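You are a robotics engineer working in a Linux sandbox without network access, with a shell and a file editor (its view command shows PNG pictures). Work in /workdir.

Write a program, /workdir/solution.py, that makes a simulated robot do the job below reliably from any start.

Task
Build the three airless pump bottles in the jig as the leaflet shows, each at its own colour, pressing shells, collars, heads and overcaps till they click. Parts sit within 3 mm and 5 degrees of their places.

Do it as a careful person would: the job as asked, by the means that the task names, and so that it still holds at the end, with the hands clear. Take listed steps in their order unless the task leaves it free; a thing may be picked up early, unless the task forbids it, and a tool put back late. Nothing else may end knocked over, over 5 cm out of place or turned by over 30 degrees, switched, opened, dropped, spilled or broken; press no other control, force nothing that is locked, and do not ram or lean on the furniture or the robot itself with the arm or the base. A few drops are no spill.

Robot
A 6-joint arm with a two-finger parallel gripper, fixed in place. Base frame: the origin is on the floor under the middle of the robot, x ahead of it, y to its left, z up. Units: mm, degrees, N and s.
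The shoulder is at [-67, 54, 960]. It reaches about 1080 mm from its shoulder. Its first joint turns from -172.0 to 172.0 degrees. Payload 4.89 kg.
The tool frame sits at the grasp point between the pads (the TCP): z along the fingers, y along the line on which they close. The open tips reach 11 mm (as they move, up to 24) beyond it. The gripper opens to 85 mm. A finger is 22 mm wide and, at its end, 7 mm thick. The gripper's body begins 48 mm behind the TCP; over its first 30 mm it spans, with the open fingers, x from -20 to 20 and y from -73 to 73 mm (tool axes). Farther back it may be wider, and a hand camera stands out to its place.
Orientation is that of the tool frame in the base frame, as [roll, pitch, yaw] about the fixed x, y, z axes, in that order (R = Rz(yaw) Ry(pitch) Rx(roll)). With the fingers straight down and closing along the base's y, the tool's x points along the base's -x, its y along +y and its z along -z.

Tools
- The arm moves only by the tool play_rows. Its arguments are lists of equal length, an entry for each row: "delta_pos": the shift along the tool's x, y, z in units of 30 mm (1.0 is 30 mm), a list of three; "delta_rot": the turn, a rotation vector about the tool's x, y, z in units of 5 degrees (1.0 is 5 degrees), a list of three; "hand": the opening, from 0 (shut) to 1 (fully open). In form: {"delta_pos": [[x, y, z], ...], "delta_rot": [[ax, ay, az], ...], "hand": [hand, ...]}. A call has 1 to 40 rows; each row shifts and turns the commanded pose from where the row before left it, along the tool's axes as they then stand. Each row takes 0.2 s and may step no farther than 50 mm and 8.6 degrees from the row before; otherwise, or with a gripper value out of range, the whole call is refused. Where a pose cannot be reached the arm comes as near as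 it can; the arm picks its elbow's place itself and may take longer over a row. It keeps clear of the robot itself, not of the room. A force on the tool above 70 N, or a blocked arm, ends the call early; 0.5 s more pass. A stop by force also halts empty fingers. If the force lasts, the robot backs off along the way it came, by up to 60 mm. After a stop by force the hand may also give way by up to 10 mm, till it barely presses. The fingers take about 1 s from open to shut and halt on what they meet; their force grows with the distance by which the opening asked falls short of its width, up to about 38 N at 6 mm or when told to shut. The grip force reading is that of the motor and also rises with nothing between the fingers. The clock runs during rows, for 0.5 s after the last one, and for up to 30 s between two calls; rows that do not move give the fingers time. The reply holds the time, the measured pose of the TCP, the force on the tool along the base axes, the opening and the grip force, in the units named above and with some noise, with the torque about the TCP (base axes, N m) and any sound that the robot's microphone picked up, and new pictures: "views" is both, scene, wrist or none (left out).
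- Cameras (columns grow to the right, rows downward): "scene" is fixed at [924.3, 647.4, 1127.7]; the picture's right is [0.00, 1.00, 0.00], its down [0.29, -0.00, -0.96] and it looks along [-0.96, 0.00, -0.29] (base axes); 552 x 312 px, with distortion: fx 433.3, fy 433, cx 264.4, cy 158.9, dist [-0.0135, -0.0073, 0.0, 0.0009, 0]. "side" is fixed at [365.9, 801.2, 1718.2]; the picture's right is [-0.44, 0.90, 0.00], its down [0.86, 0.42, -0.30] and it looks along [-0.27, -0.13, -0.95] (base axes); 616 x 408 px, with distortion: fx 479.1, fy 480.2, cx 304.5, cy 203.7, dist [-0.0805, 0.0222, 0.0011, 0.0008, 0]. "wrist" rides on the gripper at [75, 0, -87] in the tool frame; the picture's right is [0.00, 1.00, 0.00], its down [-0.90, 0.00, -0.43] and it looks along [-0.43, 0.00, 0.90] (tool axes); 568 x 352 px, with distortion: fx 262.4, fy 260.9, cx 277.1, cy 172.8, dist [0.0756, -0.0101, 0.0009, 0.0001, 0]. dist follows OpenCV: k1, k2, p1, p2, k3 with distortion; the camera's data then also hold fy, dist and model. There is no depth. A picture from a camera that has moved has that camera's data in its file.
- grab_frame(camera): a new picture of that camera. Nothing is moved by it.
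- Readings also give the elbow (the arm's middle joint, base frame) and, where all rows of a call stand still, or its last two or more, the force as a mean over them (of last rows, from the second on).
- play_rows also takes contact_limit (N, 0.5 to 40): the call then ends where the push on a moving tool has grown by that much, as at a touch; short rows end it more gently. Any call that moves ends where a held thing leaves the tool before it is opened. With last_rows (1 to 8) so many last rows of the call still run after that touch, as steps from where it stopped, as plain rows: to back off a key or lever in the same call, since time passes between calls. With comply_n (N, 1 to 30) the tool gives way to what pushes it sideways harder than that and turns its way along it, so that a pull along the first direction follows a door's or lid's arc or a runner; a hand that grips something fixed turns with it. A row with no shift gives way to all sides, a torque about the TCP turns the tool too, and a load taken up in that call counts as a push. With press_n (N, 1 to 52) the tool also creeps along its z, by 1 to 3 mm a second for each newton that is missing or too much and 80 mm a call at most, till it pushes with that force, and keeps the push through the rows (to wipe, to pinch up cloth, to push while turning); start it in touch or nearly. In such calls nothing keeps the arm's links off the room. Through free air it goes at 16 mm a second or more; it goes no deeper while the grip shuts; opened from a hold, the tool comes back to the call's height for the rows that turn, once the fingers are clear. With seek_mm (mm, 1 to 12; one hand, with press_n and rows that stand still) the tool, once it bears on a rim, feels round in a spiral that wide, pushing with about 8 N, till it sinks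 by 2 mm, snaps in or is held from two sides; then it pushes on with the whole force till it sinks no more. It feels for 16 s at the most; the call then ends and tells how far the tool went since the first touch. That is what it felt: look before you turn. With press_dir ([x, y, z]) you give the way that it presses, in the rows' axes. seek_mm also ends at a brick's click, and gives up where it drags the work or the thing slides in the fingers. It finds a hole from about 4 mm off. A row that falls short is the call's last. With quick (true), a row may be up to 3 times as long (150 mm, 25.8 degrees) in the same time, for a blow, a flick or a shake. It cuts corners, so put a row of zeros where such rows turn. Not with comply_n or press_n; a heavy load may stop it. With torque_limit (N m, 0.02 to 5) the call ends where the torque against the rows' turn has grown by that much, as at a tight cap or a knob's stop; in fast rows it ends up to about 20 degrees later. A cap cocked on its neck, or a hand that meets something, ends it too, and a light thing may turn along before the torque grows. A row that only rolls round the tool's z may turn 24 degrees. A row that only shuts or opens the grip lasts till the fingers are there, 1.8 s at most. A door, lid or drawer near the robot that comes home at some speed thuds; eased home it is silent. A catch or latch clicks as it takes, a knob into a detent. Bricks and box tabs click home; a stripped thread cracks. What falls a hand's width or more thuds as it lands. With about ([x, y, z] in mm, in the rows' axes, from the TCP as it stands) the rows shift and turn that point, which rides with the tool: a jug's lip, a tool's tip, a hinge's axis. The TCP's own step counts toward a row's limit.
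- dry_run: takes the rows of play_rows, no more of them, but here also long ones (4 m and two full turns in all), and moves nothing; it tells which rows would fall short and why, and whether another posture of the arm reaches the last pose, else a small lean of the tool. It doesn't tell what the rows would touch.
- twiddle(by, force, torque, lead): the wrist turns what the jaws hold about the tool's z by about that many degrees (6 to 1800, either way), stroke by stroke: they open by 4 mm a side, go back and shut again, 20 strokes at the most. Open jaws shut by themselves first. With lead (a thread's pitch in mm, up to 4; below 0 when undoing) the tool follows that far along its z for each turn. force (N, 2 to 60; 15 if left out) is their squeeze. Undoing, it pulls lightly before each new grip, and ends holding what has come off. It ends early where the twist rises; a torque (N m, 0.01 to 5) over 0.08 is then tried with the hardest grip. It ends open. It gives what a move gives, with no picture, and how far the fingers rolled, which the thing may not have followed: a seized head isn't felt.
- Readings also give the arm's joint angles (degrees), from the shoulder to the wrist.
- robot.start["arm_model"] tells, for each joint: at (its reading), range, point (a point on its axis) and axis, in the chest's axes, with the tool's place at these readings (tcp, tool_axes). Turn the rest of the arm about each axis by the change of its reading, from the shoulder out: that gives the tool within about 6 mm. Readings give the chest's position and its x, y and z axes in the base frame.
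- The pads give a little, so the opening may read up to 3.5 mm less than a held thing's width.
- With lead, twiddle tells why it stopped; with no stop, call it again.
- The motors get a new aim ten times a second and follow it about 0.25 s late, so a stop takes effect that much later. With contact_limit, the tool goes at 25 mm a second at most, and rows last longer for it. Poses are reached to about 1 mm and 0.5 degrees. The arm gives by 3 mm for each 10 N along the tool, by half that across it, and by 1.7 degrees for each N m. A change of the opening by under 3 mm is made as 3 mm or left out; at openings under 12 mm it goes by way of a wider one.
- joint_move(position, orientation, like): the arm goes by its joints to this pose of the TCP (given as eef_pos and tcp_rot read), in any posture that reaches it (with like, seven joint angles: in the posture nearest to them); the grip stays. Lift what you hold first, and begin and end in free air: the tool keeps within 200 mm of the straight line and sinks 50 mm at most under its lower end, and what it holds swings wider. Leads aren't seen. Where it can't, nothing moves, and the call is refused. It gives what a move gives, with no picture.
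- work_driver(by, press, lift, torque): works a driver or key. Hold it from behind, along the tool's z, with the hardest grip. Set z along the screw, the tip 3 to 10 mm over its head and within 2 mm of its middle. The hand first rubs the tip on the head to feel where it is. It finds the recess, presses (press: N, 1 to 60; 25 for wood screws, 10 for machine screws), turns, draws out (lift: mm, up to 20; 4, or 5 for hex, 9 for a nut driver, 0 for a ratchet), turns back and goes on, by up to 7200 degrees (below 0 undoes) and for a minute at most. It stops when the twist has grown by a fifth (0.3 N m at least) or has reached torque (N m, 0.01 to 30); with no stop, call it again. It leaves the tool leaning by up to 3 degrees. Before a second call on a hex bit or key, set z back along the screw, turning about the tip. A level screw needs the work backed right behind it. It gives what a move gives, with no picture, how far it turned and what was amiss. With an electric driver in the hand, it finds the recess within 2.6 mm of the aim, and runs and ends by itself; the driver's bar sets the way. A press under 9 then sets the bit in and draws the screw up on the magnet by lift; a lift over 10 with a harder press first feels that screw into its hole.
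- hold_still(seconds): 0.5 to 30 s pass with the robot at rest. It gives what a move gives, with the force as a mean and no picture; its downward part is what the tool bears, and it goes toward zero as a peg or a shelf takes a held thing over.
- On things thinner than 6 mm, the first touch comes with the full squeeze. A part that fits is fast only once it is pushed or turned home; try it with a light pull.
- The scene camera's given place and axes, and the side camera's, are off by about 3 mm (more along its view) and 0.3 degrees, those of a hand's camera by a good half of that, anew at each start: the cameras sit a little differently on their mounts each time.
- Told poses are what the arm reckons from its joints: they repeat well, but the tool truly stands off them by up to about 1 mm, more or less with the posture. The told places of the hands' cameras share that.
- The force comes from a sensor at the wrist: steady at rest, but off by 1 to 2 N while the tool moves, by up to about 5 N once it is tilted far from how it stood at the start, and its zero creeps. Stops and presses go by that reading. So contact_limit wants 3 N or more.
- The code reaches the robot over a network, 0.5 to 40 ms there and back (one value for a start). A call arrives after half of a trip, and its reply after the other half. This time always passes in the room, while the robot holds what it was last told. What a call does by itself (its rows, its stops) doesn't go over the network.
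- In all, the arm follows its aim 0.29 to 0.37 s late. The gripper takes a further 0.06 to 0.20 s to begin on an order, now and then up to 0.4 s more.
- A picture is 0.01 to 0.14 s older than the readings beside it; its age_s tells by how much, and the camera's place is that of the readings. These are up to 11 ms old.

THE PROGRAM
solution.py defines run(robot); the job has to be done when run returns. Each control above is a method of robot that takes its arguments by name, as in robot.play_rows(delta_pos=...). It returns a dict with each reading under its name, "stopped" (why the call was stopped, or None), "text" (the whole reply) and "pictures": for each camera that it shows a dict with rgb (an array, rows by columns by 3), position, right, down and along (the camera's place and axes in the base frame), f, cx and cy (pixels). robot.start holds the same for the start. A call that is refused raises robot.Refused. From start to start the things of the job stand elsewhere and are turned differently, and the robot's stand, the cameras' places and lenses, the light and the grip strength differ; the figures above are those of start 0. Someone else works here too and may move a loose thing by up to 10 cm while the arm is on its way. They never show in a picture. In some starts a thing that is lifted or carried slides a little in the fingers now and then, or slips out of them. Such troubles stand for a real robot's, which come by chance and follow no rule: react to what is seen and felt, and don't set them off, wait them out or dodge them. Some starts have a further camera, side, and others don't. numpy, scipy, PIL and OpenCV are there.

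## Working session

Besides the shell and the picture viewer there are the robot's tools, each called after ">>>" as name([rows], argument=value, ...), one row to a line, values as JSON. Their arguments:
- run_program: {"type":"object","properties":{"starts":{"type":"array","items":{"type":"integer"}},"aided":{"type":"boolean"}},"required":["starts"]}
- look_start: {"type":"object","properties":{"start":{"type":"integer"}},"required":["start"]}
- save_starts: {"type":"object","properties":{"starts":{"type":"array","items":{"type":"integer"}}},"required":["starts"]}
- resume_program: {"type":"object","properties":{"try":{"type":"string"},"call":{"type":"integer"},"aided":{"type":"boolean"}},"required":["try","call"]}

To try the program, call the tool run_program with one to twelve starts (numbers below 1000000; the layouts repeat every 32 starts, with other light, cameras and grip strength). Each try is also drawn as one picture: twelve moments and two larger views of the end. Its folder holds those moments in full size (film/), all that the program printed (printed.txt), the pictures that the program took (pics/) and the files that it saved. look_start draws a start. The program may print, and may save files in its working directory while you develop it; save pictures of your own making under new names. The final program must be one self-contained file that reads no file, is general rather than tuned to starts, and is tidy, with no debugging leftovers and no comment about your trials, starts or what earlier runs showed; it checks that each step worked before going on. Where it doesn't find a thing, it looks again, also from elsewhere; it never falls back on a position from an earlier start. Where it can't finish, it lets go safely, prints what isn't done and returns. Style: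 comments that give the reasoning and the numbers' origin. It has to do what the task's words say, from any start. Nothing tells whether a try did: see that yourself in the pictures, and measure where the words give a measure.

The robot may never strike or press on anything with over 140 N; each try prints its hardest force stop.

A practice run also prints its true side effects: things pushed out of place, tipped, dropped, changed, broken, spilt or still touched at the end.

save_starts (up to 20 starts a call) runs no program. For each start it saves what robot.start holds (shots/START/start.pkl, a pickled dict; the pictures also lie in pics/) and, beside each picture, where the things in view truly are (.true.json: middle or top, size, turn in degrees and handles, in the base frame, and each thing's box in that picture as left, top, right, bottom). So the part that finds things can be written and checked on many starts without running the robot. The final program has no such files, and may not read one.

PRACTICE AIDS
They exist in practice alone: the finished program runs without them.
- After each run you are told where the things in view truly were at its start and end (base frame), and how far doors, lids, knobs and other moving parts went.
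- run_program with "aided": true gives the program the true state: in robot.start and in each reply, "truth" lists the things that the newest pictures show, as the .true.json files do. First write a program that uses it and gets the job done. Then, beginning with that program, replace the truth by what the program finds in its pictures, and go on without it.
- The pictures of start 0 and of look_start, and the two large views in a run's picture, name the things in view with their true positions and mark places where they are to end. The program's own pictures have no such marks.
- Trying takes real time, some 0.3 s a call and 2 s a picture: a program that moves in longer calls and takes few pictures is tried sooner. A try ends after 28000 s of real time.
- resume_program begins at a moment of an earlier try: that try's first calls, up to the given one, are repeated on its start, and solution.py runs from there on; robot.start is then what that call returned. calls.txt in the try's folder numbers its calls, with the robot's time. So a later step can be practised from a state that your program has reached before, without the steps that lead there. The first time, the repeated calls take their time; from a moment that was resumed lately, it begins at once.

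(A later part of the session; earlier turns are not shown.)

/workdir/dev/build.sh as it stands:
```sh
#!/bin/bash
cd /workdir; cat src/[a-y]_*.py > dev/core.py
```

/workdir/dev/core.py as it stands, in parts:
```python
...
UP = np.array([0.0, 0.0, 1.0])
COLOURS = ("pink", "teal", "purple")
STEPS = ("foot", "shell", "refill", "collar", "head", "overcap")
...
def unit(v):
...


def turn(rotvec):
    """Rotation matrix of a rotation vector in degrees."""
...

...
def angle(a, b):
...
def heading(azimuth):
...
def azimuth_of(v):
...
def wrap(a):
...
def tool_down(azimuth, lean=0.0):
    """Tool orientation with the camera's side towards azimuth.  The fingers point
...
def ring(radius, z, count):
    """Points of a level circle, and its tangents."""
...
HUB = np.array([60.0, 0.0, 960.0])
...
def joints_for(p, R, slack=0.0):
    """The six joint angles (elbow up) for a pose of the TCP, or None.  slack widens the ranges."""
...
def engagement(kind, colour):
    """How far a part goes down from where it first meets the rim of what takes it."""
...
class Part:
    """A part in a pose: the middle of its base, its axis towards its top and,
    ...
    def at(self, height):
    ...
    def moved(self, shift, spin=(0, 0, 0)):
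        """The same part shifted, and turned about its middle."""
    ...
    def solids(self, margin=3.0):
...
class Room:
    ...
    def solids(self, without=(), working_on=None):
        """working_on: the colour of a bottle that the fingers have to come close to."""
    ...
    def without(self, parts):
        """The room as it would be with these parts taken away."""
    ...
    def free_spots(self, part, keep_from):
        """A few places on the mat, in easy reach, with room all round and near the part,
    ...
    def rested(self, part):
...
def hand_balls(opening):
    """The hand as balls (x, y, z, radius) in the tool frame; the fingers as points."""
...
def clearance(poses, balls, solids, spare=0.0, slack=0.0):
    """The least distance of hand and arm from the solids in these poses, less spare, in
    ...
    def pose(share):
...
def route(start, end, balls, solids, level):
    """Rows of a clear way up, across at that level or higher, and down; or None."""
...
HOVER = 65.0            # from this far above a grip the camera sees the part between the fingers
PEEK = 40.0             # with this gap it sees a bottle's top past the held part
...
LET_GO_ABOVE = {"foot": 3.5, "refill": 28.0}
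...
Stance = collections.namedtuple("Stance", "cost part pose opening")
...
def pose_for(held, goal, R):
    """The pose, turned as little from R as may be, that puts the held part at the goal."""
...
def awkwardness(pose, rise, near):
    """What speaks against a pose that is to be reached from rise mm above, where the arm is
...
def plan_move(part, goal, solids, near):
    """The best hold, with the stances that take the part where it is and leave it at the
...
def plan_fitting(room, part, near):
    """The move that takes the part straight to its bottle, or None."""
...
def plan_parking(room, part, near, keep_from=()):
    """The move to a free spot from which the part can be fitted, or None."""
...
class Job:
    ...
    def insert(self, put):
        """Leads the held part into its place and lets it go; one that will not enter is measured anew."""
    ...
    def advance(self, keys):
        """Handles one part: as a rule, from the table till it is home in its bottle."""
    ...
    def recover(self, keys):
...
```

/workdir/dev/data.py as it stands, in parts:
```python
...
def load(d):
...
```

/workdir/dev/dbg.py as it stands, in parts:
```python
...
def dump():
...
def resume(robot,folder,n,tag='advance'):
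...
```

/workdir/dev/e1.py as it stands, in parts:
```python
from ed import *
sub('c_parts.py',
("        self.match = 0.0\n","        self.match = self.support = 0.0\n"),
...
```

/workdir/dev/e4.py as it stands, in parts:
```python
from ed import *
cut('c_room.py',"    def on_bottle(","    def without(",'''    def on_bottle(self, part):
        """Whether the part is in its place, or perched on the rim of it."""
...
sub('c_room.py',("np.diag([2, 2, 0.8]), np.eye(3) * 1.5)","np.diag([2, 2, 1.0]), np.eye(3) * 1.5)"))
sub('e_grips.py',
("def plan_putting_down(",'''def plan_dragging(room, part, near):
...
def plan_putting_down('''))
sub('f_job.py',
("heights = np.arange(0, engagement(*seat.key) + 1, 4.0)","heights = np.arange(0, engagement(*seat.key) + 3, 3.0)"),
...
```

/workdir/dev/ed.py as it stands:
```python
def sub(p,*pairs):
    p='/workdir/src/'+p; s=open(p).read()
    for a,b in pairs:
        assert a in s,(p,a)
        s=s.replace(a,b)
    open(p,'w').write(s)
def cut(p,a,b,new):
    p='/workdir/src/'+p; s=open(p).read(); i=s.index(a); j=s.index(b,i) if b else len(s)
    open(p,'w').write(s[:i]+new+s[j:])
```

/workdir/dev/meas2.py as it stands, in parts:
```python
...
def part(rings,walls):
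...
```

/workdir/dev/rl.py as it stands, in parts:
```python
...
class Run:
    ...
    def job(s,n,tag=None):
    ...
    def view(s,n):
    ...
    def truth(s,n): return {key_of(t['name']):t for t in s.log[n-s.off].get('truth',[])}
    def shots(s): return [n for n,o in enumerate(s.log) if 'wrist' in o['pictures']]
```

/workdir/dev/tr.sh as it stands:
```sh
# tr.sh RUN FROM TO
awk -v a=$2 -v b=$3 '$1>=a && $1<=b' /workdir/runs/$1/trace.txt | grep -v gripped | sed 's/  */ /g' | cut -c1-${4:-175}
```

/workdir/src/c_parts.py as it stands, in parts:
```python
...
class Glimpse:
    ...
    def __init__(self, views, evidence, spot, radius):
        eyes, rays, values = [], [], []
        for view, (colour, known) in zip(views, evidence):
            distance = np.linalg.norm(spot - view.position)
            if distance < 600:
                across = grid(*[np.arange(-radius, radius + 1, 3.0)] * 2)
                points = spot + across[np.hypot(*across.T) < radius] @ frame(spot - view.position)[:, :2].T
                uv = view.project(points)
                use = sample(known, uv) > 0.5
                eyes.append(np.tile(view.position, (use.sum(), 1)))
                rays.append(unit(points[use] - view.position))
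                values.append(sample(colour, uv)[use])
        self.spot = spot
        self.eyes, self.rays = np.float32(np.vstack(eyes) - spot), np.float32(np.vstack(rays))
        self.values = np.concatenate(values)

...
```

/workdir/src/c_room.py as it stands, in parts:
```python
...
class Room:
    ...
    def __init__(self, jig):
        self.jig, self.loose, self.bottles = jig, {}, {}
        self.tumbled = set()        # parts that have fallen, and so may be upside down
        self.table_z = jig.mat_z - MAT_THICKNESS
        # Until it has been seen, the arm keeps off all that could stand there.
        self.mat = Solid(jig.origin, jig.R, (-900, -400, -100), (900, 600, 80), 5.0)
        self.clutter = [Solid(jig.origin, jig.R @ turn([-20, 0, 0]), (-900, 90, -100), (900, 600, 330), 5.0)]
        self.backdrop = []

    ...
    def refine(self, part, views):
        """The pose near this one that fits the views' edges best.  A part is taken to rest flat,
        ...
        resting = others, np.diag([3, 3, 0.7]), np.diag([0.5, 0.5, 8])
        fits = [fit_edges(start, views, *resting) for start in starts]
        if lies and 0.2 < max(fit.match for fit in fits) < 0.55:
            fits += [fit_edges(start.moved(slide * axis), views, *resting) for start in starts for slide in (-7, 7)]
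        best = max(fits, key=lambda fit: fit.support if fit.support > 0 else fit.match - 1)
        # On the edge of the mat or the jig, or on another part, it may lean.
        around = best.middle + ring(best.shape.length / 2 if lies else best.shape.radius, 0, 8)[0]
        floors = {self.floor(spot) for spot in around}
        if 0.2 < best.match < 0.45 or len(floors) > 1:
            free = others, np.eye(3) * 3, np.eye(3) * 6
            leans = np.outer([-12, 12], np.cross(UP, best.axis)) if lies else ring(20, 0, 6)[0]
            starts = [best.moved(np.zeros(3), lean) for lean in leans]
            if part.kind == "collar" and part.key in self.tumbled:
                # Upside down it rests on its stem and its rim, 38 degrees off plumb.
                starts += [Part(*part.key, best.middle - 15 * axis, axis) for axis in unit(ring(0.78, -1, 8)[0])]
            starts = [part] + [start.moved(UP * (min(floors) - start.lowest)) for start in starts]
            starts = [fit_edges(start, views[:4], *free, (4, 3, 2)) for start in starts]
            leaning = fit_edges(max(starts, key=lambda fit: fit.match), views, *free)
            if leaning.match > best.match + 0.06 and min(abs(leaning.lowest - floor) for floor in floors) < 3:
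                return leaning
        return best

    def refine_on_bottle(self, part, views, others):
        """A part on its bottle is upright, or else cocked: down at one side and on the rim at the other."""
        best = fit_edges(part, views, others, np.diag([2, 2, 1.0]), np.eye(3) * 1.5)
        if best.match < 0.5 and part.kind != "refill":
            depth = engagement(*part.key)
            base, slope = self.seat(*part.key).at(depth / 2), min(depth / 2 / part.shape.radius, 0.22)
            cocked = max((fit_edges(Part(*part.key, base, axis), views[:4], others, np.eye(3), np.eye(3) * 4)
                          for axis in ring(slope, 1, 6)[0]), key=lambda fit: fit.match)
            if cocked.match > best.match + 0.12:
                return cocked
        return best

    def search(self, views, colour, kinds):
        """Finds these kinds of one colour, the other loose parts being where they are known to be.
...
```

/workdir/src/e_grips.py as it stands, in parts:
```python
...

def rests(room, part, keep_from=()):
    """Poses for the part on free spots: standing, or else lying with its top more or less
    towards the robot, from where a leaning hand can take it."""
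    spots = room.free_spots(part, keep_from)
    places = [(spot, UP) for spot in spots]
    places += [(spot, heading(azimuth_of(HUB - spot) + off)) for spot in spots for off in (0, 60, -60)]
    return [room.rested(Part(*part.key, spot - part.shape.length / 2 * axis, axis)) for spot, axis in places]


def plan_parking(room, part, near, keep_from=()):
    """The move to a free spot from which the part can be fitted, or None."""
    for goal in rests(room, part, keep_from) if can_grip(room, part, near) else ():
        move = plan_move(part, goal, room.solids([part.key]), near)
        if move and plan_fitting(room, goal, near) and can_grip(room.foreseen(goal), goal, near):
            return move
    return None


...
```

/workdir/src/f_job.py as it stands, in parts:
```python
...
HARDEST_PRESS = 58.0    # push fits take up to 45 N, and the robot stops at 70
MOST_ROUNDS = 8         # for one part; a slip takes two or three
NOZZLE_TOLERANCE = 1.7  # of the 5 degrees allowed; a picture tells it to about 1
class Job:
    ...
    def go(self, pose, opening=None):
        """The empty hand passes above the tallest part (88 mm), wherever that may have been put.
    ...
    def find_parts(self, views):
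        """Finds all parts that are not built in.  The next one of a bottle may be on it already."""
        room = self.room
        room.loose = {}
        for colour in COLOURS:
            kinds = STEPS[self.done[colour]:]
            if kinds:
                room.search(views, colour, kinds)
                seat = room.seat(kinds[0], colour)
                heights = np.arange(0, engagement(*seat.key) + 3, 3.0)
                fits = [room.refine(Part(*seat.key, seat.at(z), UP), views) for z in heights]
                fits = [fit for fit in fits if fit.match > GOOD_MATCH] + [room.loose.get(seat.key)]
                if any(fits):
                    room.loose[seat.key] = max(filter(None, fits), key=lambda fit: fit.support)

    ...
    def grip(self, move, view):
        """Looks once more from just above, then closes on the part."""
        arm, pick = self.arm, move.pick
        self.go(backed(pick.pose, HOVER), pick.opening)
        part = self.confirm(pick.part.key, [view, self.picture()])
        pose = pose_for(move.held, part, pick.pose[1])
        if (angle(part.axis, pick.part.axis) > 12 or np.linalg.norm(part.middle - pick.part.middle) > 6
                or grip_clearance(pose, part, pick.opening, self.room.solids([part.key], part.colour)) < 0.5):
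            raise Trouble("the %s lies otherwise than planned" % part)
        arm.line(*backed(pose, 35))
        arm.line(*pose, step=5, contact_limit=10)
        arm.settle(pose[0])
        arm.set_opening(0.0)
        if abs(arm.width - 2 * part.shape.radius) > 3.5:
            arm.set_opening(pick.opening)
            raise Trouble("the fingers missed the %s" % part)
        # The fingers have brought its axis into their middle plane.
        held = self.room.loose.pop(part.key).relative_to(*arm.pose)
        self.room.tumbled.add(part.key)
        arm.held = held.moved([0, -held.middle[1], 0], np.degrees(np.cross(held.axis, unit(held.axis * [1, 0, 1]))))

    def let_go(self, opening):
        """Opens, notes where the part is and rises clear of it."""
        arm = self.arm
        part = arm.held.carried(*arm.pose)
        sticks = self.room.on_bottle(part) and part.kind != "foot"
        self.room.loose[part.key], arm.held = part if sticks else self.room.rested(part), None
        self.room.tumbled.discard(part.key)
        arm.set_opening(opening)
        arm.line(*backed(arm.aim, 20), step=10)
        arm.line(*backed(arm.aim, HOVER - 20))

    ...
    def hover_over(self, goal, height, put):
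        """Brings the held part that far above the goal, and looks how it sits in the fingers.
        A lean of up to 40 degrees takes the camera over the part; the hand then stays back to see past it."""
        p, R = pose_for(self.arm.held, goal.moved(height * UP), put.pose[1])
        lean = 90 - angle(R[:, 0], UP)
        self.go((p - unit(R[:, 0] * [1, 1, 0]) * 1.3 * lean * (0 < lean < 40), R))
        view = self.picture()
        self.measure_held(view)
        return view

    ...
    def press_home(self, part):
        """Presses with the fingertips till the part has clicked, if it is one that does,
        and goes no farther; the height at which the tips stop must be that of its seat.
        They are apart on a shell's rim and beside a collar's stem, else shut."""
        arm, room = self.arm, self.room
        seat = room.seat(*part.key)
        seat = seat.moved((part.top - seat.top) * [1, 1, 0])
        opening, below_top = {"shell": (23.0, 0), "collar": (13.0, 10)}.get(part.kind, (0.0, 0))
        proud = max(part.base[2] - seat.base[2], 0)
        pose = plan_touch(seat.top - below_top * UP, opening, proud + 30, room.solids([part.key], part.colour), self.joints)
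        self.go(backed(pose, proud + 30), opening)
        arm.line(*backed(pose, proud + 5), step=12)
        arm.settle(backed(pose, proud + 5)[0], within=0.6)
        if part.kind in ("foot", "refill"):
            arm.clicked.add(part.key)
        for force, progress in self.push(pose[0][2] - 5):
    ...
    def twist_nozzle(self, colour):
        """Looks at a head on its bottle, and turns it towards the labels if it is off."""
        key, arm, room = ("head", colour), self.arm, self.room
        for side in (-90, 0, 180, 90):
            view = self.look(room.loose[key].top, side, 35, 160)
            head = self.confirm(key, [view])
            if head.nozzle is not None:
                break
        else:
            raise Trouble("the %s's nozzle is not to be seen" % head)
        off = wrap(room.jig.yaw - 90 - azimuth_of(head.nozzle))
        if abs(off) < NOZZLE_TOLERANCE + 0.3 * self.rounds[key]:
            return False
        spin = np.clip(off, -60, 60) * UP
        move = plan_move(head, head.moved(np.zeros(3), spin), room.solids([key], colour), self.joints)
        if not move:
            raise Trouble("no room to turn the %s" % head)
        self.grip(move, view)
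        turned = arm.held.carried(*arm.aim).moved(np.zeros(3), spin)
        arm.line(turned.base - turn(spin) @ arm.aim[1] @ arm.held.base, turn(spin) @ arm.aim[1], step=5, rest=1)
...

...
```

```bash
cd /workdir/dev; cat data.py | head -60; ls; cat > t_c.py <<'E'
from rl import *
np.set_printoptions(precision=1,suppress=True,linewidth=200)
r=Run('019_start70')
last=None
for n in r.shots():
    if 600<n<900:
        for k,t in r.truth(n).items():
            if k and k[0]=='collar':
                s=(k,tuple(np.round(t['centre'])),round(t['tilt']))
                print(n,s,t.get('yaw')) if t['tilt']>10 else None
E
python3 t_c.py
```

```text
import pickle,glob,numpy as np,os,sys
from core import *
np.set_printoptions(precision=1,suppress=True,linewidth=200)
NAMES={'bottle foot':'foot','outer shell':'shell','pump collar':'collar','pump head':'head','overcap':'overcap'}
def key_of(n):
    if 'refill' in n: return ('refill',{'short':'pink','medium':'teal','long':'purple'}[n.split()[0]])
    c,r=n.split(' ',1); return (NAMES[r],c) if r in NAMES else None
def view_of(o):
    R=Rotation.from_euler('xyz',o['tcp_rot'],degrees=True).as_matrix()
    return View(o['pictures']['wrist'],(np.array(o['eef_pos']),R,o['width']))
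def load(d):
    log=pickle.load(open(d+'/log.pkl','rb')); T={}
    for _,o in log:
        for t in o.get('truth',[]):
            k=key_of(t['name'])
            T[k or t['name']]=t
    views=[view_of(o) for _,o in log[1:]]
    c=d+'/jig.pkl'
    if os.path.exists(c): o,y,err=pickle.load(open(c,'rb')); jig=Jig(o,y)
    else:
        jig=locate_jig(views[:6]); j0=jig; jig,err,sh=fit_jig(jig,views); z=jig.origin[2]; e0=err; jig,err,sh=fit_jig(jig,views,768.); print(j0.origin,z,e0,err,round(sh,3)); pickle.dump((jig.origin,jig.yaw,err),open(c,'wb'))
    for v in views: v.correct(err)
    return log,views,jig,err,T
DIRS=sorted(glob.glob('/workdir/runs/013_*'))
__pycache__
build.sh
core.py
crop1.py
data.py
dbg.py
draw.py
e1.py
e2.py
e3.py
e4.py
ed.py
grip.py
held0.pkl
held1.pkl
lib0.py
meas.py
meas2.py
mont.py
moves.py
par.sh
rl.py
t_b.py
t_cal.py
t_d.py
t_drift.py
t_e.py
t_fin.py
t_fing.py
t_held.py
t_held2.py
t_held3.py
t_ins.py
t_j.py
t_jig.py
t_map.py
t_parts.py
t_plan.py
t_rims.py
t_room.py
t_stat.py
t_stray.py
t_unl.py
t_vote.py
t_x.py
tr.sh
656 (('collar', 'purple'), (np.float64(741.0), np.float64(543.0), np.float64(764.0)), 142) -28.0
658 (('collar', 'purple'), (np.float64(741.0), np.float64(543.0), np.float64(764.0)), 142) -28.0
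660 (('collar', 'purple'), (np.float64(741.0), np.float64(543.0), np.float64(764.0)), 142) -28.0
662 (('collar', 'purple'), (np.float64(741.0), np.float64(543.0), np.float64(764.0)), 142) -28.0
664 (('collar', 'purple'), (np.float64(741.0), np.float64(543.0), np.float64(764.0)), 142) -28.0
666 (('collar', 'purple'), (np.float64(741.0), np.float64(543.0), np.float64(764.0)), 142) -28.0
668 (('collar', 'purple'), (np.float64(741.0), np.float64(543.0), np.float64(764.0)), 142) -28.0
670 (('collar', 'purple'), (np.float64(741.0), np.float64(543.0), np.float64(764.0)), 142) -28.0
672 (('collar', 'purple'), (np.float64(741.0), np.float64(543.0), np.float64(764.0)), 142) -28.0
674 (('collar', 'purple'), (np.float64(741.0), np.float64(543.0), np.float64(764.0)), 142) -28.0
677 (('collar', 'purple'), (np.float64(741.0), np.float64(543.0), np.float64(764.0)), 142) -28.0
679 (('collar', 'purple'), (np.float64(741.0), np.float64(543.0), np.float64(764.0)), 142) -28.0
681 (('collar', 'purple'), (np.float64(741.0), np.float64(543.0), np.float64(764.0)), 142) -28.0
683 (('collar', 'purple'), (np.float64(741.0), np.float64(543.0), np.float64(764.0)), 142) -28.0
685 (('collar', 'purple'), (np.float64(741.0), np.float64(543.0), np.float64(764.0)), 142) -28.0
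687 (('collar', 'purple'), (np.float64(741.0), np.float64(543.0), np.float64(764.0)), 142) -28.0
689 (('collar', 'purple'), (np.float64(741.0), np.float64(543.0), np.float64(764.0)), 142) -28.0
691 (('collar', 'purple'), (np.float64(741.0), np.float64(543.0), np.float64(764.0)), 142) -28.0
693 (('collar', 'purple'), (np.float64(741.0), np.float64(543.0), np.float64(764.0)), 142) -28.0
695 (('collar', 'purple'), (np.float64(741.0), np.float64(543.0), np.float64(764.0)), 142) -28.0
698 (('collar', 'purple'), (np.float64(741.0), np.float64(543.0), np.float64(764.0)), 142) -28.0
701 (('collar', 'purple'), (np.float64(741.0), np.float64(543.0), np.float64(764.0)), 142) -28.0
703 (('collar', 'purple'), (np.float64(741.0), np.float64(543.0), np.float64(764.0)), 142) -28.0
705 (('collar', 'purple'), (np.float64(741.0), np.float64(543.0), np.float64(764.0)), 142) -28.0
707 (('collar', 'purple'), (np.float64(741.0), np.float64(543.0), np.float64(764.0)), 142) -28.0
709 (('collar', 'purple'), (np.float64(741.0), np.float64(543.0), np.float64(764.0)), 142) -28.0
711 (('collar', 'purple'), (np.float64(741.0), np.float64(543.0), np.float64(764.0)), 142) -28.0
713 (('collar', 'purple'), (np.float64(741.0), np.float64(543.0), np.float64(764.0)), 142) -28.0
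715 (('collar', 'purple'), (np.float64(741.0), np.float64(543.0), np.float64(764.0)), 142) -28.0
717 (('collar', 'purple'), (np.float64(741.0), np.float64(543.0), np.float64(764.0)), 142) -28.0
719 (('collar', 'purple'), (np.float64(741.0), np.float64(543.0), np.float64(764.0)), 142) -28.0
721 (('collar', 'purple'), (np.float64(741.0), np.float64(543.0), np.float64(764.0)), 142) -28.0
731 (('collar', 'purple'), (np.float64(656.0), np.float64(521.0), np.float64(795.0)), 88) -169.0
747 (('collar', 'purple'), (np.float64(660.0), np.float64(507.0), np.float64(764.0)), 141) -175.0
750 (('collar', 'purple'), (np.float64(660.0), np.float64(507.0), np.float64(764.0)), 141) -175.0
752 (('collar', 'purple'), (np.float64(660.0), np.float64(507.0), np.float64(764.0)), 141) -175.0
754 (('collar', 'purple'), (np.float64(660.0), np.float64(507.0), np.float64(764.0)), 141) -175.0
756 (('collar', 'purple'), (np.float64(660.0), np.float64(507.0), np.float64(764.0)), 141) -175.0
758 (('collar', 'purple'), (np.float64(660.0), np.float64(507.0), np.float64(764.0)), 141) -175.0
760 (('collar', 'purple'), (np.float64(660.0), np.float64(507.0), np.float64(764.0)), 141) -175.0
762 (('collar', 'purple'), (np.float64(660.0), np.float64(507.0), np.float64(764.0)), 141) -175.0
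764 (('collar', 'purple'), (np.float64(660.0), np.float64(507.0), np.float64(764.0)), 141) -175.0
766 (('collar', 'purple'), (np.float64(660.0), np.float64(507.0), np.float64(764.0)), 141) -175.0
768 (('collar', 'purple'), (np.float64(660.0), np.float64(507.0), np.float64(764.0)), 141) -175.0
771 (('collar', 'purple'), (np.float64(660.0), np.float64(507.0), np.float64(764.0)), 141) -175.0
773 (('collar', 'purple'), (np.float64(660.0), np.float64(507.0), np.float64(764.0)), 141) -175.0
775 (('collar', 'purple'), (np.float64(660.0), np.float64(507.0), np.float64(764.0)), 141) -175.0
777 (('collar', 'purple'), (np.float64(660.0), np.float64(507.0), np.float64(764.0)), 141) -175.0
779 (('collar', 'purple'), (np.float64(660.0), np.float64(507.0), np.float64(764.0)), 141) -175.0
781 (('collar', 'purple'), (np.float64(660.0), np.float64(507.0), np.float64(764.0)), 141) -175.0
783 (('collar', 'purple'), (np.float64(660.0), np.float64(507.0), np.float64(764.0)), 141) -175.0
785 (('collar', 'purple'), (np.float64(660.0), np.float64(507.0), np.float64(764.0)), 141) -175.0
787 (('collar', 'purple'), (np.float64(660.0), np.float64(507.0), np.float64(764.0)), 141) -175.0
789 (('collar', 'purple'), (np.float64(660.0), np.float64(507.0), np.float64(764.0)), 141) -175.0
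792 (('collar', 'purple'), (np.float64(660.0), np.float64(507.0), np.float64(764.0)), 141) -175.0
794 (('collar', 'purple'), (np.float64(660.0), np.float64(507.0), np.float64(764.0)), 141) -175.0
796 (('collar', 'purple'), (np.float64(660.0), np.float64(507.0), np.float64(764.0)), 141) -175.0
798 (('collar', 'purple'), (np.float64(660.0), np.float64(507.0), np.float64(764.0)), 141) -175.0
800 (('collar', 'purple'), (np.float64(660.0), np.float64(507.0), np.float64(764.0)), 141) -175.0
802 (('collar', 'purple'), (np.float64(660.0), np.float64(507.0), np.float64(764.0)), 141) -175.0
804 (('collar', 'purple'), (np.float64(660.0), np.float64(507.0), np.float64(764.0)), 141) -175.0
806 (('collar', 'purple'), (np.float64(660.0), np.float64(507.0), np.float64(764.0)), 141) -175.0
808 (('collar', 'purple'), (np.float64(660.0), np.float64(507.0), np.float64(764.0)), 141) -175.0
810 (('collar', 'purple'), (np.float64(660.0), np.float64(507.0), np.float64(764.0)), 141) -175.0
813 (('collar', 'purple'), (np.float64(660.0), np.float64(507.0), np.float64(764.0)), 141) -175.0
815 (('collar', 'purple'), (np.float64(660.0), np.float64(507.0), np.float64(764.0)), 141) -175.0
817 (('collar', 'purple'), (np.float64(660.0), np.float64(507.0), np.float64(764.0)), 141) -175.0
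819 (('collar', 'purple'), (np.float64(660.0), np.float64(507.0), np.float64(764.0)), 141) -175.0
821 (('collar', 'purple'), (np.float64(660.0), np.float64(507.0), np.float64(764.0)), 141) -175.0
823 (('collar', 'purple'), (np.float64(660.0), np.float64(507.0), np.float64(764.0)), 141) -175.0
825 (('collar', 'purple'), (np.float64(660.0), np.float64(507.0), np.float64(764.0)), 141) -175.0
827 (('collar', 'purple'), (np.float64(660.0), np.float64(507.0), np.float64(764.0)), 141) -175.0
829 (('collar', 'purple'), (np.float64(660.0), np.float64(507.0), np.float64(764.0)), 141) -175.0
831 (('collar', 'purple'), (np.float64(660.0), np.float64(507.0), np.float64(764.0)), 141) -175.0
833 (('collar', 'purple'), (np.float64(660.0), np.float64(507.0), np.float64(764.0)), 141) -175.0
841 (('collar', 'purple'), (np.float64(657.0), np.float64(506.0), np.float64(764.0)), 142) -175.0
857 (('collar', 'purple'), (np.float64(657.0), np.float64(506.0), np.float64(764.0)), 142) -175.0
872 (('collar', 'purple'), (np.float64(657.0), np.float64(506.0), np.float64(764.0)), 142) -175.0
874 (('collar', 'purple'), (np.float64(657.0), np.float64(506.0), np.float64(764.0)), 142) -175.0
876 (('collar', 'purple'), (np.float64(657.0), np.float64(506.0), np.float64(764.0)), 142) -175.0
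886 (('collar', 'purple'), (np.float64(657.0), np.float64(506.0), np.float64(764.0)), 142) -175.0
```

```bash
cd /workdir/dev; python3 - <<'E'
import json,glob,collections
c=collections.Counter()
for f in glob.glob('/workdir/shots/*/pics/*wrist.true.json')+glob.glob('/workdir/shots/*/pics/*scene.true.json'):
    d=json.load(open(f))
    for t in (d if isinstance(d,list) else d.get('things',d.get('truth',[]))):
        c[t['name'].split(' ',1)[-1],round(t.get('tilt',0)/10)*10]+=1
for k in sorted(c): print(k,c[k])
E
cat > t_c.py <<'E'
from rl import *
import core,time
rng=np.random.default_rng(0)
def stances2(lim):
    def stances(hold, part, near):
        Rs = part.frame @ Rotation.from_euler("z", hold.azimuths, degrees=True).as_matrix() @ tool_down(0, hold.lean)
        poses = [(part.base - R @ hold.part.base, R) for R in Rs[(np.abs(Rs[:, 2, 1]) < 0.45) & (Rs[:, 2, 2] < lim)]]
        rise = max(HOVER, engagement(*part.key) - LET_GO_ABOVE.get(part.kind, 0) + PEEK)
        found = [Stance(awkwardness(pose, rise, near), part, pose, None) for pose in poses]
        return sorted((stance for stance in found if stance.cost < np.inf), key=lambda stance: stance.cost)
    return stances
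near=np.array([66.7,10.9,86.3,97.1,89.9,66.7])
def lean(m): return round(np.degrees(np.arctan2(m.held.axis[0],-m.held.axis[2])))
def tl(s): return round(angle(s.pose[1][:,2],-UP))
for d in ['019_start70','019_start74','019_start77','018_start65']:
    r=Run(d)
    ks=[k for k in r.keys if k[1]=='advance']
    for k in ks:
        j=r.job(k[0],'advance')
        if min(j['done'].values())==3: break
    room=j['room']
    for trial in range(5):
        col=COLOURS[trial%3]
        old=room.loose['collar',col]
        az=rng.uniform(0,360)
        ax=heading(az)*np.sin(np.radians(142))+UP*np.cos(np.radians(142))
        p=room.rested(Part('collar',col,old.middle-15*ax,ax))
        rm=room.without([old]); rm.loose[p.key]=p
        out=[]
        for lim in (-0.37,-0.2):
            core.stances=stances2(lim)
            m=core.plan_fitting(rm,p,near); out.append(('fit',lim,m and (lean(m),tl(m.pick),tl(m.put))))
            for tilt in (25,):
                res=None
                for spot in rm.free_spots(p,()):
                    for off in range(0,360,60):
                        a=heading(azimuth_of(HUB-spot)+off)*np.sin(np.radians(tilt))+UP*np.cos(np.radians(tilt))
                        g=rm.rested(Part(*p.key,spot-19*a,a))
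                        m=core.plan_move(p,g,rm.solids([p.key]),near)
                        if m: res=(off,lean(m),tl(m.pick),tl(m.put)); break
                    if res: break
                out.append(('park',tilt,res))
        print(d,col,round(wrap(az-azimuth_of(HUB-p.middle))),round(np.linalg.norm((p.middle-HUB)[:2])),out,flush=True)
E
time python3 t_c.py
```

```text
('bottle foot', 0) 204
('bottle foot', 20) 10
('bottle foot', 30) 2
('outer shell', 0) 44
('outer shell', 90) 172
('overcap', 0) 144
('pump collar', 0) 216
('pump head', 0) 144
('refill', 0) 210
('refill', 90) 6
019_start70 pink 9 800 [('fit', -0.37, None), ('park', 25, (240, 90, 52, 65)), ('fit', -0.2, None), ('park', 25, (180, 90, 52, 73))]
019_start70 teal -142 698 [('fit', -0.37, None), ('park', 25, None), ('fit', -0.2, None), ('park', 25, None)]
019_start70 purple 152 872 [('fit', -0.37, None), ('park', 25, None), ('fit', -0.2, None), ('park', 25, None)]
019_start70 pink 146 800 [('fit', -0.37, None), ('park', 25, None), ('fit', -0.2, None), ('park', 25, None)]
019_start70 teal 54 698 [('fit', -0.37, None), ('park', 25, (120, 90, 52, 65)), ('fit', -0.2, None), ('park', 25, (120, 90, 52, 65))]
019_start74 pink 79 827 [('fit', -0.37, None), ('park', 25, (60, -75, 68, 50)), ('fit', -0.2, (-75, 67, 75)), ('park', 25, (60, -75, 68, 50))]
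019_start74 teal -50 652 [('fit', -0.37, None), ('park', 25, (60, 90, 54, 66)), ('fit', -0.2, None), ('park', 25, (60, 90, 54, 66))]
019_start74 purple 7 848 [('fit', -0.37, None), ('park', 25, (60, 90, 52, 65)), ('fit', -0.2, None), ('park', 25, (60, 90, 52, 65))]
019_start74 pink -54 827 [('fit', -0.37, None), ('park', 25, (60, 90, 54, 65)), ('fit', -0.2, None), ('park', 25, (60, 90, 54, 65))]
019_start74 teal 68 652 [('fit', -0.37, None), ('park', 25, (60, 90, 52, 65)), ('fit', -0.2, None), ('park', 25, (60, 90, 52, 65))]
019_start77 pink 88 732 [('fit', -0.37, None), ('park', 25, (120, -75, 67, 52)), ('fit', -0.2, (-75, 67, 75)), ('park', 25, (120, -75, 67, 52))]
019_start77 teal 137 557 [('fit', -0.37, None), ('park', 25, (60, 90, 52, 65)), ('fit', -0.2, None), ('park', 25, (60, 90, 52, 65))]
019_start77 purple 98 768 [('fit', -0.37, None), ('park', 25, (60, 90, 52, 65)), ('fit', -0.2, None), ('park', 25, (60, 90, 52, 65))]
019_start77 pink 166 732 [('fit', -0.37, None), ('park', 25, None), ('fit', -0.2, None), ('park', 25, None)]
019_start77 teal 39 557 [('fit', -0.37, None), ('park', 25, (60, 90, 52, 65)), ('fit', -0.2, None), ('park', 25, (60, 90, 52, 65))]
018_start65 pink -65 529 [('fit', -0.37, None), ('park', 25, (0, 90, 52, 65)), ('fit', -0.2, None), ('park', 25, (0, 90, 52, 65))]
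018_start65 teal 156 576 [('fit', -0.37, None), ('park', 25, None), ('fit', -0.2, None), ('park', 25, None)]
018_start65 purple 66 604 [('fit', -0.37, None), ('park', 25, (240, 90, 52, 67)), ('fit', -0.2, None), ('park', 25, (240, 90, 52, 67))]
018_start65 pink -21 529 [('fit', -0.37, None), ('park', 25, (240, 90, 54, 65)), ('fit', -0.2, None), ('park', 25, (240, 90, 54, 65))]
018_start65 teal -2 576 [('fit', -0.37, None), ('park', 25, (120, 90, 54, 65)), ('fit', -0.2, None), ('park', 25, (120, 90, 54, 65))]
real	3m56.662s
user	3m43.313s
sys	0m0.297s
```

```bash
cd /workdir/dev; cat > e5.py <<'E'
from ed import *
sub('c_room.py',
('''        if 0.2 < best.match < 0.45 or len(floors) > 1:
''','''        toppled = part.kind == "collar" and part.key in self.tumbled
        if len(floors) > 1 or 5 < angle(part.axis, UP) % 90 < 85 or 0.2 * (not toppled) <= best.match < 0.45:
'''),
('''            if part.kind == "collar" and part.key in self.tumbled:
                # Upside down it rests on its stem and its rim, 38 degrees off plumb.
                starts += [Part(*part.key, best.middle - 15 * axis, axis) for axis in unit(ring(0.78, -1, 8)[0])]
''','''            if toppled:
                # Upside down a collar rests on its stem and its rim, 38 degrees off plumb.
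                starts += [Part(*part.key, part.at(pivot) - pivot * way, way) for way in unit(ring(0.78, -1, 12)[0])]
'''),
('''        """A part on its bottle is upright, or else cocked: down at one side and on the rim at the other."""
''','''        """A part on its bottle is upright, or else cocked: down at one side and on the rim at the other.
        A refill's bore and a head's stem leave no room for that."""
'''),
('part.kind != "refill":\n            depth','part.kind not in ("refill", "head"):\n            depth'),
('''        self.tumbled = set()        # parts that have fallen, and so may be upside down
''','''        self.handled = set()        # parts that have been in the fingers
        self.tumbled = set()        # those of them not set down upright, which may be upside down
'''))
cut('e_grips.py','def rests(','def plan_parking','''def rests(room, part, keep_from=()):
    """Poses for the part on free spots: standing, or else lying with its top more or less towards
    the robot, from where a leaning hand can take it.  A collar rolls from its side onto its stem,
    and no hold turns it all the way back; let go 25 degrees off plumb, it drops onto its base."""
    spots = room.free_spots(part, keep_from)
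    postures = [(0, [0])] + [(25, range(0, 360, 60))] * (part.kind == "collar") + [(90, [0, 60, -60])]
    places = [(spot, turn(tilt * heading(azimuth_of(HUB - spot) + off + 90)) @ UP)
              for tilt, offs in postures for spot in spots for off in offs]
    return [room.rested(Part(*part.key, spot - part.shape.length / 2 * axis, axis)) for spot, axis in places]


''')
sub('f_job.py',
('''The next one of a bottle may be on it already."""''','''One that has been handled may be on its bottle already."""'''),
('''                room.search(views, colour, kinds)
                seat =''','''                room.search(views, colour, kinds)
            if kinds and (kinds[0], colour) in room.handled:
                seat ='''),
('''        self.room.tumbled.add(part.key)
''','''        self.room.handled.add(part.key)
        self.room.tumbled.add(part.key)
'''),
('''        self.room.tumbled.discard(part.key)
''','''        if angle(part.axis, UP) < 15:
            self.room.tumbled.discard(part.key)
        else:
            self.unsure = True      # it may roll or tip
'''),
('MOST_ROUNDS = 8 ','MOST_ROUNDS = 10'),
('NOZZLE_TOLERANCE + 0.3 * self.rounds','NOZZLE_TOLERANCE + 0.15 * self.rounds'),
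('"shell": (23.0, 0)','"shell": (20.0, 0)'),
)
E
python3 e5.py; bash build.sh; grep -n "MOST_ROUNDS =" -A2 ../src/f_job.py
cat > t_c2.py <<'E'
from rl import *
import time
r=Run('019_start70')
sh=r.shots()
key=('collar','purple')
for n0,n1 in [(654,672),(675,693),(699,717),(748,766),(769,787),(790,808),(811,829)]:
    views=[r.view(n) for n in sh if n0<n<=n1]
    j=r.job(n1,'advance'); room=j['room']; room.handled={key}; room.tumbled={key}
    room.loose={k:p for k,p in room.loose.items() if k[1]!='purple'}
    t0=time.time()
    room.search(views,'purple',STEPS[3:])
    p=room.loose.get(key); t=r.truth(n1)[key]
    print(n1,len(views),p and (p.at(19)-t['centre'],round(angle(p.axis,UP)),round(azimuth_of(p.axis)),t['yaw'],round(p.match,2)),round(time.time()-t0,1))
    nx=[n for n in sh if n>n1][0]
    if n1<829:
        q=room.refine(p,[r.view(nx)]); print('   confirm',nx,q.at(19)-t['centre'],round(angle(q.axis,UP)),round(azimuth_of(q.axis)),round(q.match,2))
E
python3 t_c2.py
```

```text
17:MOST_ROUNDS = 10        # for one part; a slip takes two or three
18-NOZZLE_TOLERANCE = 1.7  # of the 5 degrees allowed; a picture tells it to about 1
19-
672 9 (array([-0.3,  0.6,  0.7]), 142, 43, -28.0, np.float64(0.62)) 3.5
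   confirm 674 [-0.3  1.2  1.3] 142 44 0.67
693 9 (array([-0. ,  0.3,  1. ]), 142, 43, -28.0, np.float64(0.61)) 4.1
   confirm 695 [-0.5  0.9  1.4] 143 45 0.64
717 9 (array([0.2, 0.3, 0.1]), 142, 42, -28.0, np.float64(0.6)) 4.5
   confirm 719 [-0.4  0.4  2.3] 142 44 0.73
766 9 (array([-0.6,  0.3,  0.6]), 140, -82, -175.0, np.float64(0.64)) 4.3
   confirm 768 [-0.5  0.4  0.7] 142 -82 0.64
787 9 (array([-0.5,  0.5,  1.2]), 142, -82, -175.0, np.float64(0.65)) 4.4
   confirm 789 [-0.4  0.7  0.6] 143 -81 0.69
808 9 (array([-0.6,  0.4,  0.7]), 140, -83, -175.0, np.float64(0.66)) 4.0
   confirm 810 [-0.4  0.6  0.8] 142 -82 0.73
829 9 (array([-0.3,  0.2,  0.5]), 140, -82, -175.0, np.float64(0.64)) 4.9
```

```bash
cd /workdir; grep -n "toppled\|handled" src/*.py | cut -c1-170; bash dev/build.sh; cat > solution.py <<'E'
import sys; sys.path.insert(0,'/workdir/dev')
import dbg, core, traceback
def run(robot):
    job=dbg.resume(robot,'/workdir/runs/019_start70',672)
    job.room.handled={('collar','purple')}
    job.unsure=True
    try:
        for i in range(8):
            keys=[('collar','purple')]
            if job.done['purple']>3: break
            try:
                if job.unsure: job.recover(keys)
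                job.advance(keys)
            except core.Trouble: job.unsure=True
        print(job.done, dict(job.rounds)[('collar','purple')])
    except Exception: print(traceback.format_exc()[-900:])
    finally: dbg.dump()
E
```

```text
src/c_room.py:105:        self.handled = set()        # parts that have been in the fingers
src/c_room.py:227:        toppled = part.kind == "collar" and part.key in self.tumbled
src/c_room.py:228:        if len(floors) > 1 or 5 < angle(part.axis, UP) % 90 < 85 or 0.2 * (not toppled) <= best.match < 0.45:
src/c_room.py:232:            if toppled:
src/f_job.py:149:        """Finds all parts that are not built in.  One that has been handled may be on its bottle already."""
src/f_job.py:156:            if kinds and (kinds[0], colour) in room.handled:
src/f_job.py:228:        self.room.handled.add(part.key)
```

>>> resume_program(try="019_start70", call=672, aided=true)

```text
start 70: the program ran to its end; ended at 1306 s after 162 calls; force stops 0; side effects: none; picture: runs/020_start70/film.png
truly, at the start (base frame, mm): pink bottle foot middle [516.0, 615.0, 759.0], turned 1.0 degrees; short refill middle [676.0, 769.0, 776.0], turned -150.0 degrees; teal bottle foot middle [576.0, 539.0, 759.0], turned 133.0 degrees; medium refill middle [727.0, 706.0, 782.0], turned 26.0 degrees; purple bottle foot middle [378.0, 491.0, 759.0], turned 133.0 degrees; long refill middle [194.0, 606.0, 792.0], turned -162.0 degrees; pink outer shell middle [237.0, 695.0, 766.0], turned 4.0 degrees; pink pump collar middle [669.0, 518.0, 767.0], turned 0.0 degrees; pink pump head middle [611.0, 612.0, 756.0], turned 178.0 degrees; pink overcap middle [365.0, 594.0, 763.0], turned 0.0 degrees; teal outer shell middle [390.0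, 673.0, 766.0], turned -164.0 degrees; teal pump collar middle [421.0, 597.0, 767.0], turned 112.0 degrees; teal pump head middle [512.0, 569.0, 756.0], turned -105.0 degrees; teal overcap middle [755.0, 591.0, 763.0], turned -83.0 degrees; purple outer shell middle [322.0, 754.0, 766.0], turned -31.0 degrees; purple pump collar middle [697.0, 595.0, 767.0], turned 104.0 degrees
truly, at the end (base frame, mm): pink bottle foot middle [476.0, 703.0, 771.0], turned -14.0 degrees; short refill middle [475.0, 703.0, 810.0], turned -171.0 degrees; teal bottle foot middle [556.0, 702.0, 771.0], turned 163.0 degrees; medium refill middle [556.0, 703.0, 816.0], turned 88.0 degrees; purple bottle foot middle [636.0, 703.0, 771.0], turned -170.0 degrees; long refill middle [636.0, 703.0, 826.0], turned -60.0 degrees; pink outer shell middle [476.0, 703.0, 802.0], turned -161.0 degrees; pink pump collar middle [476.0, 703.0, 839.0], turned 15.0 degrees; pink pump head middle [611.0, 612.0, 756.0], turned 178.0 degrees; pink overcap middle [365.0, 594.0, 763.0], turned 0.0 degrees; teal outer shell middle [556.0, 702.0, 808.0], turned -55.0 degrees; teal pump collar middle [556.0, 702.0, 851.0], turned 22.0 degrees; teal pump head middle [512.0, 569.0, 756.0], turned -105.0 degrees; teal overcap middle [757.0, 591.0, 763.0], turned -81.0 degrees; purple outer shell middle [636.0, 703.0, 818.0], turned -90.0 degrees; purple pump collar middle [636.0, 703.0, 871.0], turned -105.0 degrees
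672 1008s the purple shell stands -8.2 mm off its seat
672 1008s the pink shell is not where it was
672 1008s the teal refill stands -5.7 mm off its seat
672 1008s the purple collar slipped out
704 1090s no clear way
{'pink': 4, 'teal': 4, 'purple': 4} 4
```

```bash
cd /workdir; bash dev/tr.sh 020_start70 673 900 190; bash dev/tr.sh 019_start70 262 420 170 | grep -v "confirm\|held shift\|bottle shift" | head -50
```

```text
 691 1043.6 survey 18 [('purple collar', 0.6)]
 691 1043.6 == advance collar ['purple']
 693 1062.8 confirm purple collar m 0.66 moved [0.1 0.6 0.5] tilt 142 stray 0 err [-0.2 1.1 1.2] dtilt 0.3 
 693 1062.8 grip lean 120 cost 4.6/0.7 open 52 [-6.1 0. 11.6]
 696 1079.8 confirm purple collar m 0.63 moved [-0.1 -0. -0. ] tilt 143 stray 0 err [-0.3 1.1 1.2] dtilt 0.5 
 704 1090.0 TROUBLE no clear way
 715 1107.9 push 17.2:-0 13.2:0 9.1:0 9.0:10 [-1.6 -2.7]
 737 1146.3 survey 18 [('purple collar', 0.65)]
 737 1146.3 == advance collar ['purple']
 739 1163.7 confirm purple collar m 0.61 moved [ 0. -0.2 -0.2] tilt 143 stray 0 err [-0.2 0.7 0.3] dtilt 0.7 
 739 1163.7 grip lean -75 cost 3.9/2.5 open 52 [11.6 0. 23.2]
 742 1178.8 confirm purple collar m 0.56 moved [-0.4 0. -1. ] tilt 140 stray 0 err [-0.5 0.5 -0.6] dtilt -1.8 
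 752 1195.7 held shift [ 1.6 0. -0.1] turn 1.1 m 0.64 err [-0.2 0.4 0.3] dtilt 0.0
 762 1205.7 push 16.9:0 13.3:0 9.1:0 7.7:6 [ 0. -0.4]
 785 1244.8 survey 18 []
 785 1244.8 == advance collar ['purple']
 787 1256.4 confirm purple collar m 0.60 moved [ 0.1 -0.2 0.3] tilt 0 stray 0 err [0. 0.6 0.2] dtilt 0.0 
 787 1256.4 grip lean -8 cost 0.1/0.2 open 52 [ 1.7 0. 27. ]
 789 1260.3 confirm purple collar m 0.64 moved [-0. -0.1 0.1] tilt 0 stray 0 err [0. 0.5 0.3] dtilt 0.2 
 799 1273.4 held shift [-0.5 0.2 0.4] turn 0.4 m 0.57 err [-0.8 0.7 -0.4] dtilt 0.3
 799 1273.4 bottle shift [-0.3 0.3 0. ] off pocket [-0.4 0.3 0. ] m 0.53
 811 1284.2 push 11.0:0 10.1:4 4.7:1 4.0:7 3.9:12 3.7:15 3.5:19 [-0.4 -0.7]
 816 1289.4 confirm purple collar m 0.67 moved [ 0. -0.6 0.3] tilt 1 stray 0 err [-0.6 0.5 0.6] dtilt 0.9 
 816 1289.4 press purple collar
 831 1302.8 ! heard: snap 
 832 1303.6 push 9.0:-1 6.5:1 6.2:8 6.1:11 6.0:15 6.0:18 5.9:24 5.7:26 4.7:28* 4.6:33 [-0.5 -0.7]
 263 433.3 press purple shell
 276 448.6 push 9.3:-0 6.3:0 5.8:6 5.7:10 5.4:14 5.3:17 4.8:22 -3.2:14 [ 2.7 -0.4]
 277 450.3 ! stopped in row 2: the held thing left the tool; the commanded pose is now the measured one
 279 452.1 TROUBLE the purple shell stands -8.2 mm off its seat
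 308 520.3 survey 17 [('pink shell', 0.65), ('teal refill', 0.43)]
 308 520.3 == advance shell ['pink', 'purple']
 310 543.0 grip lean -45 cost 1.4/1.3 open 52 [24. 0. 39.2]
 329 569.8 ! heard: snap 
 330 570.6 push 9.4:-1 5.8:-1 4.0:5 3.4:10 3.0:15* 2.9:18 [-1.5 -1.4]
 335 576.1 press pink shell
 343 585.0 push 8.4:0 5.3:3 5.1:10 5.0:14 4.7:20 [-1. -2.]
 345 587.0 == advance shell ['purple']
 347 590.5 press purple shell
 361 603.1 ! heard: snap 
 362 603.9 push 7.8:-0 6.1:3 5.6:8 5.3:11 5.0:16 4.8:20 4.7:24 3.9:26* 3.9:30 [-0.3 -0.2]
 364 605.9 == advance refill ['teal', 'purple', 'pink']
 366 610.9 press teal refill
 376 621.1 push 11.0:-0 6.7:0 2.5:0 -0.7:0 [-0.6 -0.3]
 378 623.1 TROUBLE the teal refill stands -5.7 mm off its seat
 397 658.2 survey 18 [('purple refill', 0.76)]
 397 658.2 == advance refill ['purple', 'pink', 'teal']
 399 677.0 grip lean 45 cost 1.4/1.5 open 43 [-44.5 0. 65.5]
```

```bash
cd /workdir/dev; cat > t_c3.py <<'E'
from rl import *
r=Run('020_start70'); r.off=672
j=r.job(696,'confirm'); room=j['room']; key=('collar','purple'); p=room.loose[key]
o=r.log[693-672]; near=np.delete(o['joint angles'],2)
m=plan_parking(room,p,near)
print('put',m.put.part.middle,m.put.part.axis,m.put.pose[0],joints_for(*m.put.pose)); print('pick',m.pick.pose[0],joints_for(*m.pick.pose))
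o=r.log[704-672]; R=Rotation.from_euler('xyz',o['tcp_rot'],degrees=True).as_matrix(); P=np.array(o['eef_pos']); print(P,o['joint angles'],joints_for(P,R,6))
room.loose.pop(key); held=m.held
balls=np.vstack([hand_balls(36),held.balls()]); solids=room.solids()
pp,RR=pose_for(held,m.put.part.moved(30*UP),m.put.pose[1]); lean=90-angle(RR[:,0],UP); print('lean',lean)
end=(pp - unit(RR[:, 0] * [1, 1, 0]) * 1.3 * lean * (0 < lean < 40), RR)
print('end',end[0],joints_for(*end),clearance([end],balls,solids),clearance([(pp,RR)],balls,solids))
print(route((P,R),end,balls,solids,room.jig.mat_z+50) is None, route((P,R),(pp,RR),balls,solids,room.jig.mat_z+50) is None)
E
python3 t_c3.py
```

```text
put [654.1 526.3 766.1] [ 0.2 -1.   0. ] [651.1 541.5 779.2] [ 40.5  66.3  40.8  91.3 115.9 -57.2]
pick [731.1 547.6 786.4] [ 40.3  77.5  21.4  88.4 128.4 149.3]
[717.9 549.4 813.9] [40.9, 73.5, 0.0, 25.4, 88.0, 128.3, 149.9] [ 40.9  73.6  25.3  87.9 128.3 149.9]
lean 30.000000000000007
end [643.4 579.8 809.2] [ 42.7  70.6  27.2  81.1 115.3 -54.8] -1.5208322476076976 3.0
True False
```

```bash
cd /workdir/dev; cat > e6.py <<'E'
from ed import *
sub('f_job.py',
('''        self.go((p - unit(R[:, 0] * [1, 1, 0]) * 1.3 * lean * (0 < lean < 40), R))
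''','''        back = p - unit(R[:, 0] * [1, 1, 0]) * 1.3 * lean * (0 < lean < 40), R
        self.go(back if clearance([back], self.balls(), self.room.solids()) >= 1 else (p, R))
'''))
sub('c_parts.py',
('''        eyes, rays, values = [], [], []
''','''        eyes, rays, values = [np.empty((0, 3))], [np.empty((0, 3))], [np.empty(0, np.float32)]
'''))
E
python3 e6.py; bash build.sh; cd ..; cat > solution.py <<'E'
import sys; sys.path.insert(0,'/workdir/dev')
from dbg import run
E
cd dev; python3 t_c2.py | head -4
```

```text
672 9 (array([-0.3,  0.6,  0.7]), 142, 43, -28.0, np.float64(0.62)) 3.5
   confirm 674 [-0.3  1.2  1.3] 142 44 0.67
693 9 (array([-0. ,  0.3,  1. ]), 142, 43, -28.0, np.float64(0.61)) 4.5
   confirm 695 [-0.5  0.9  1.4] 143 45 0.64
```

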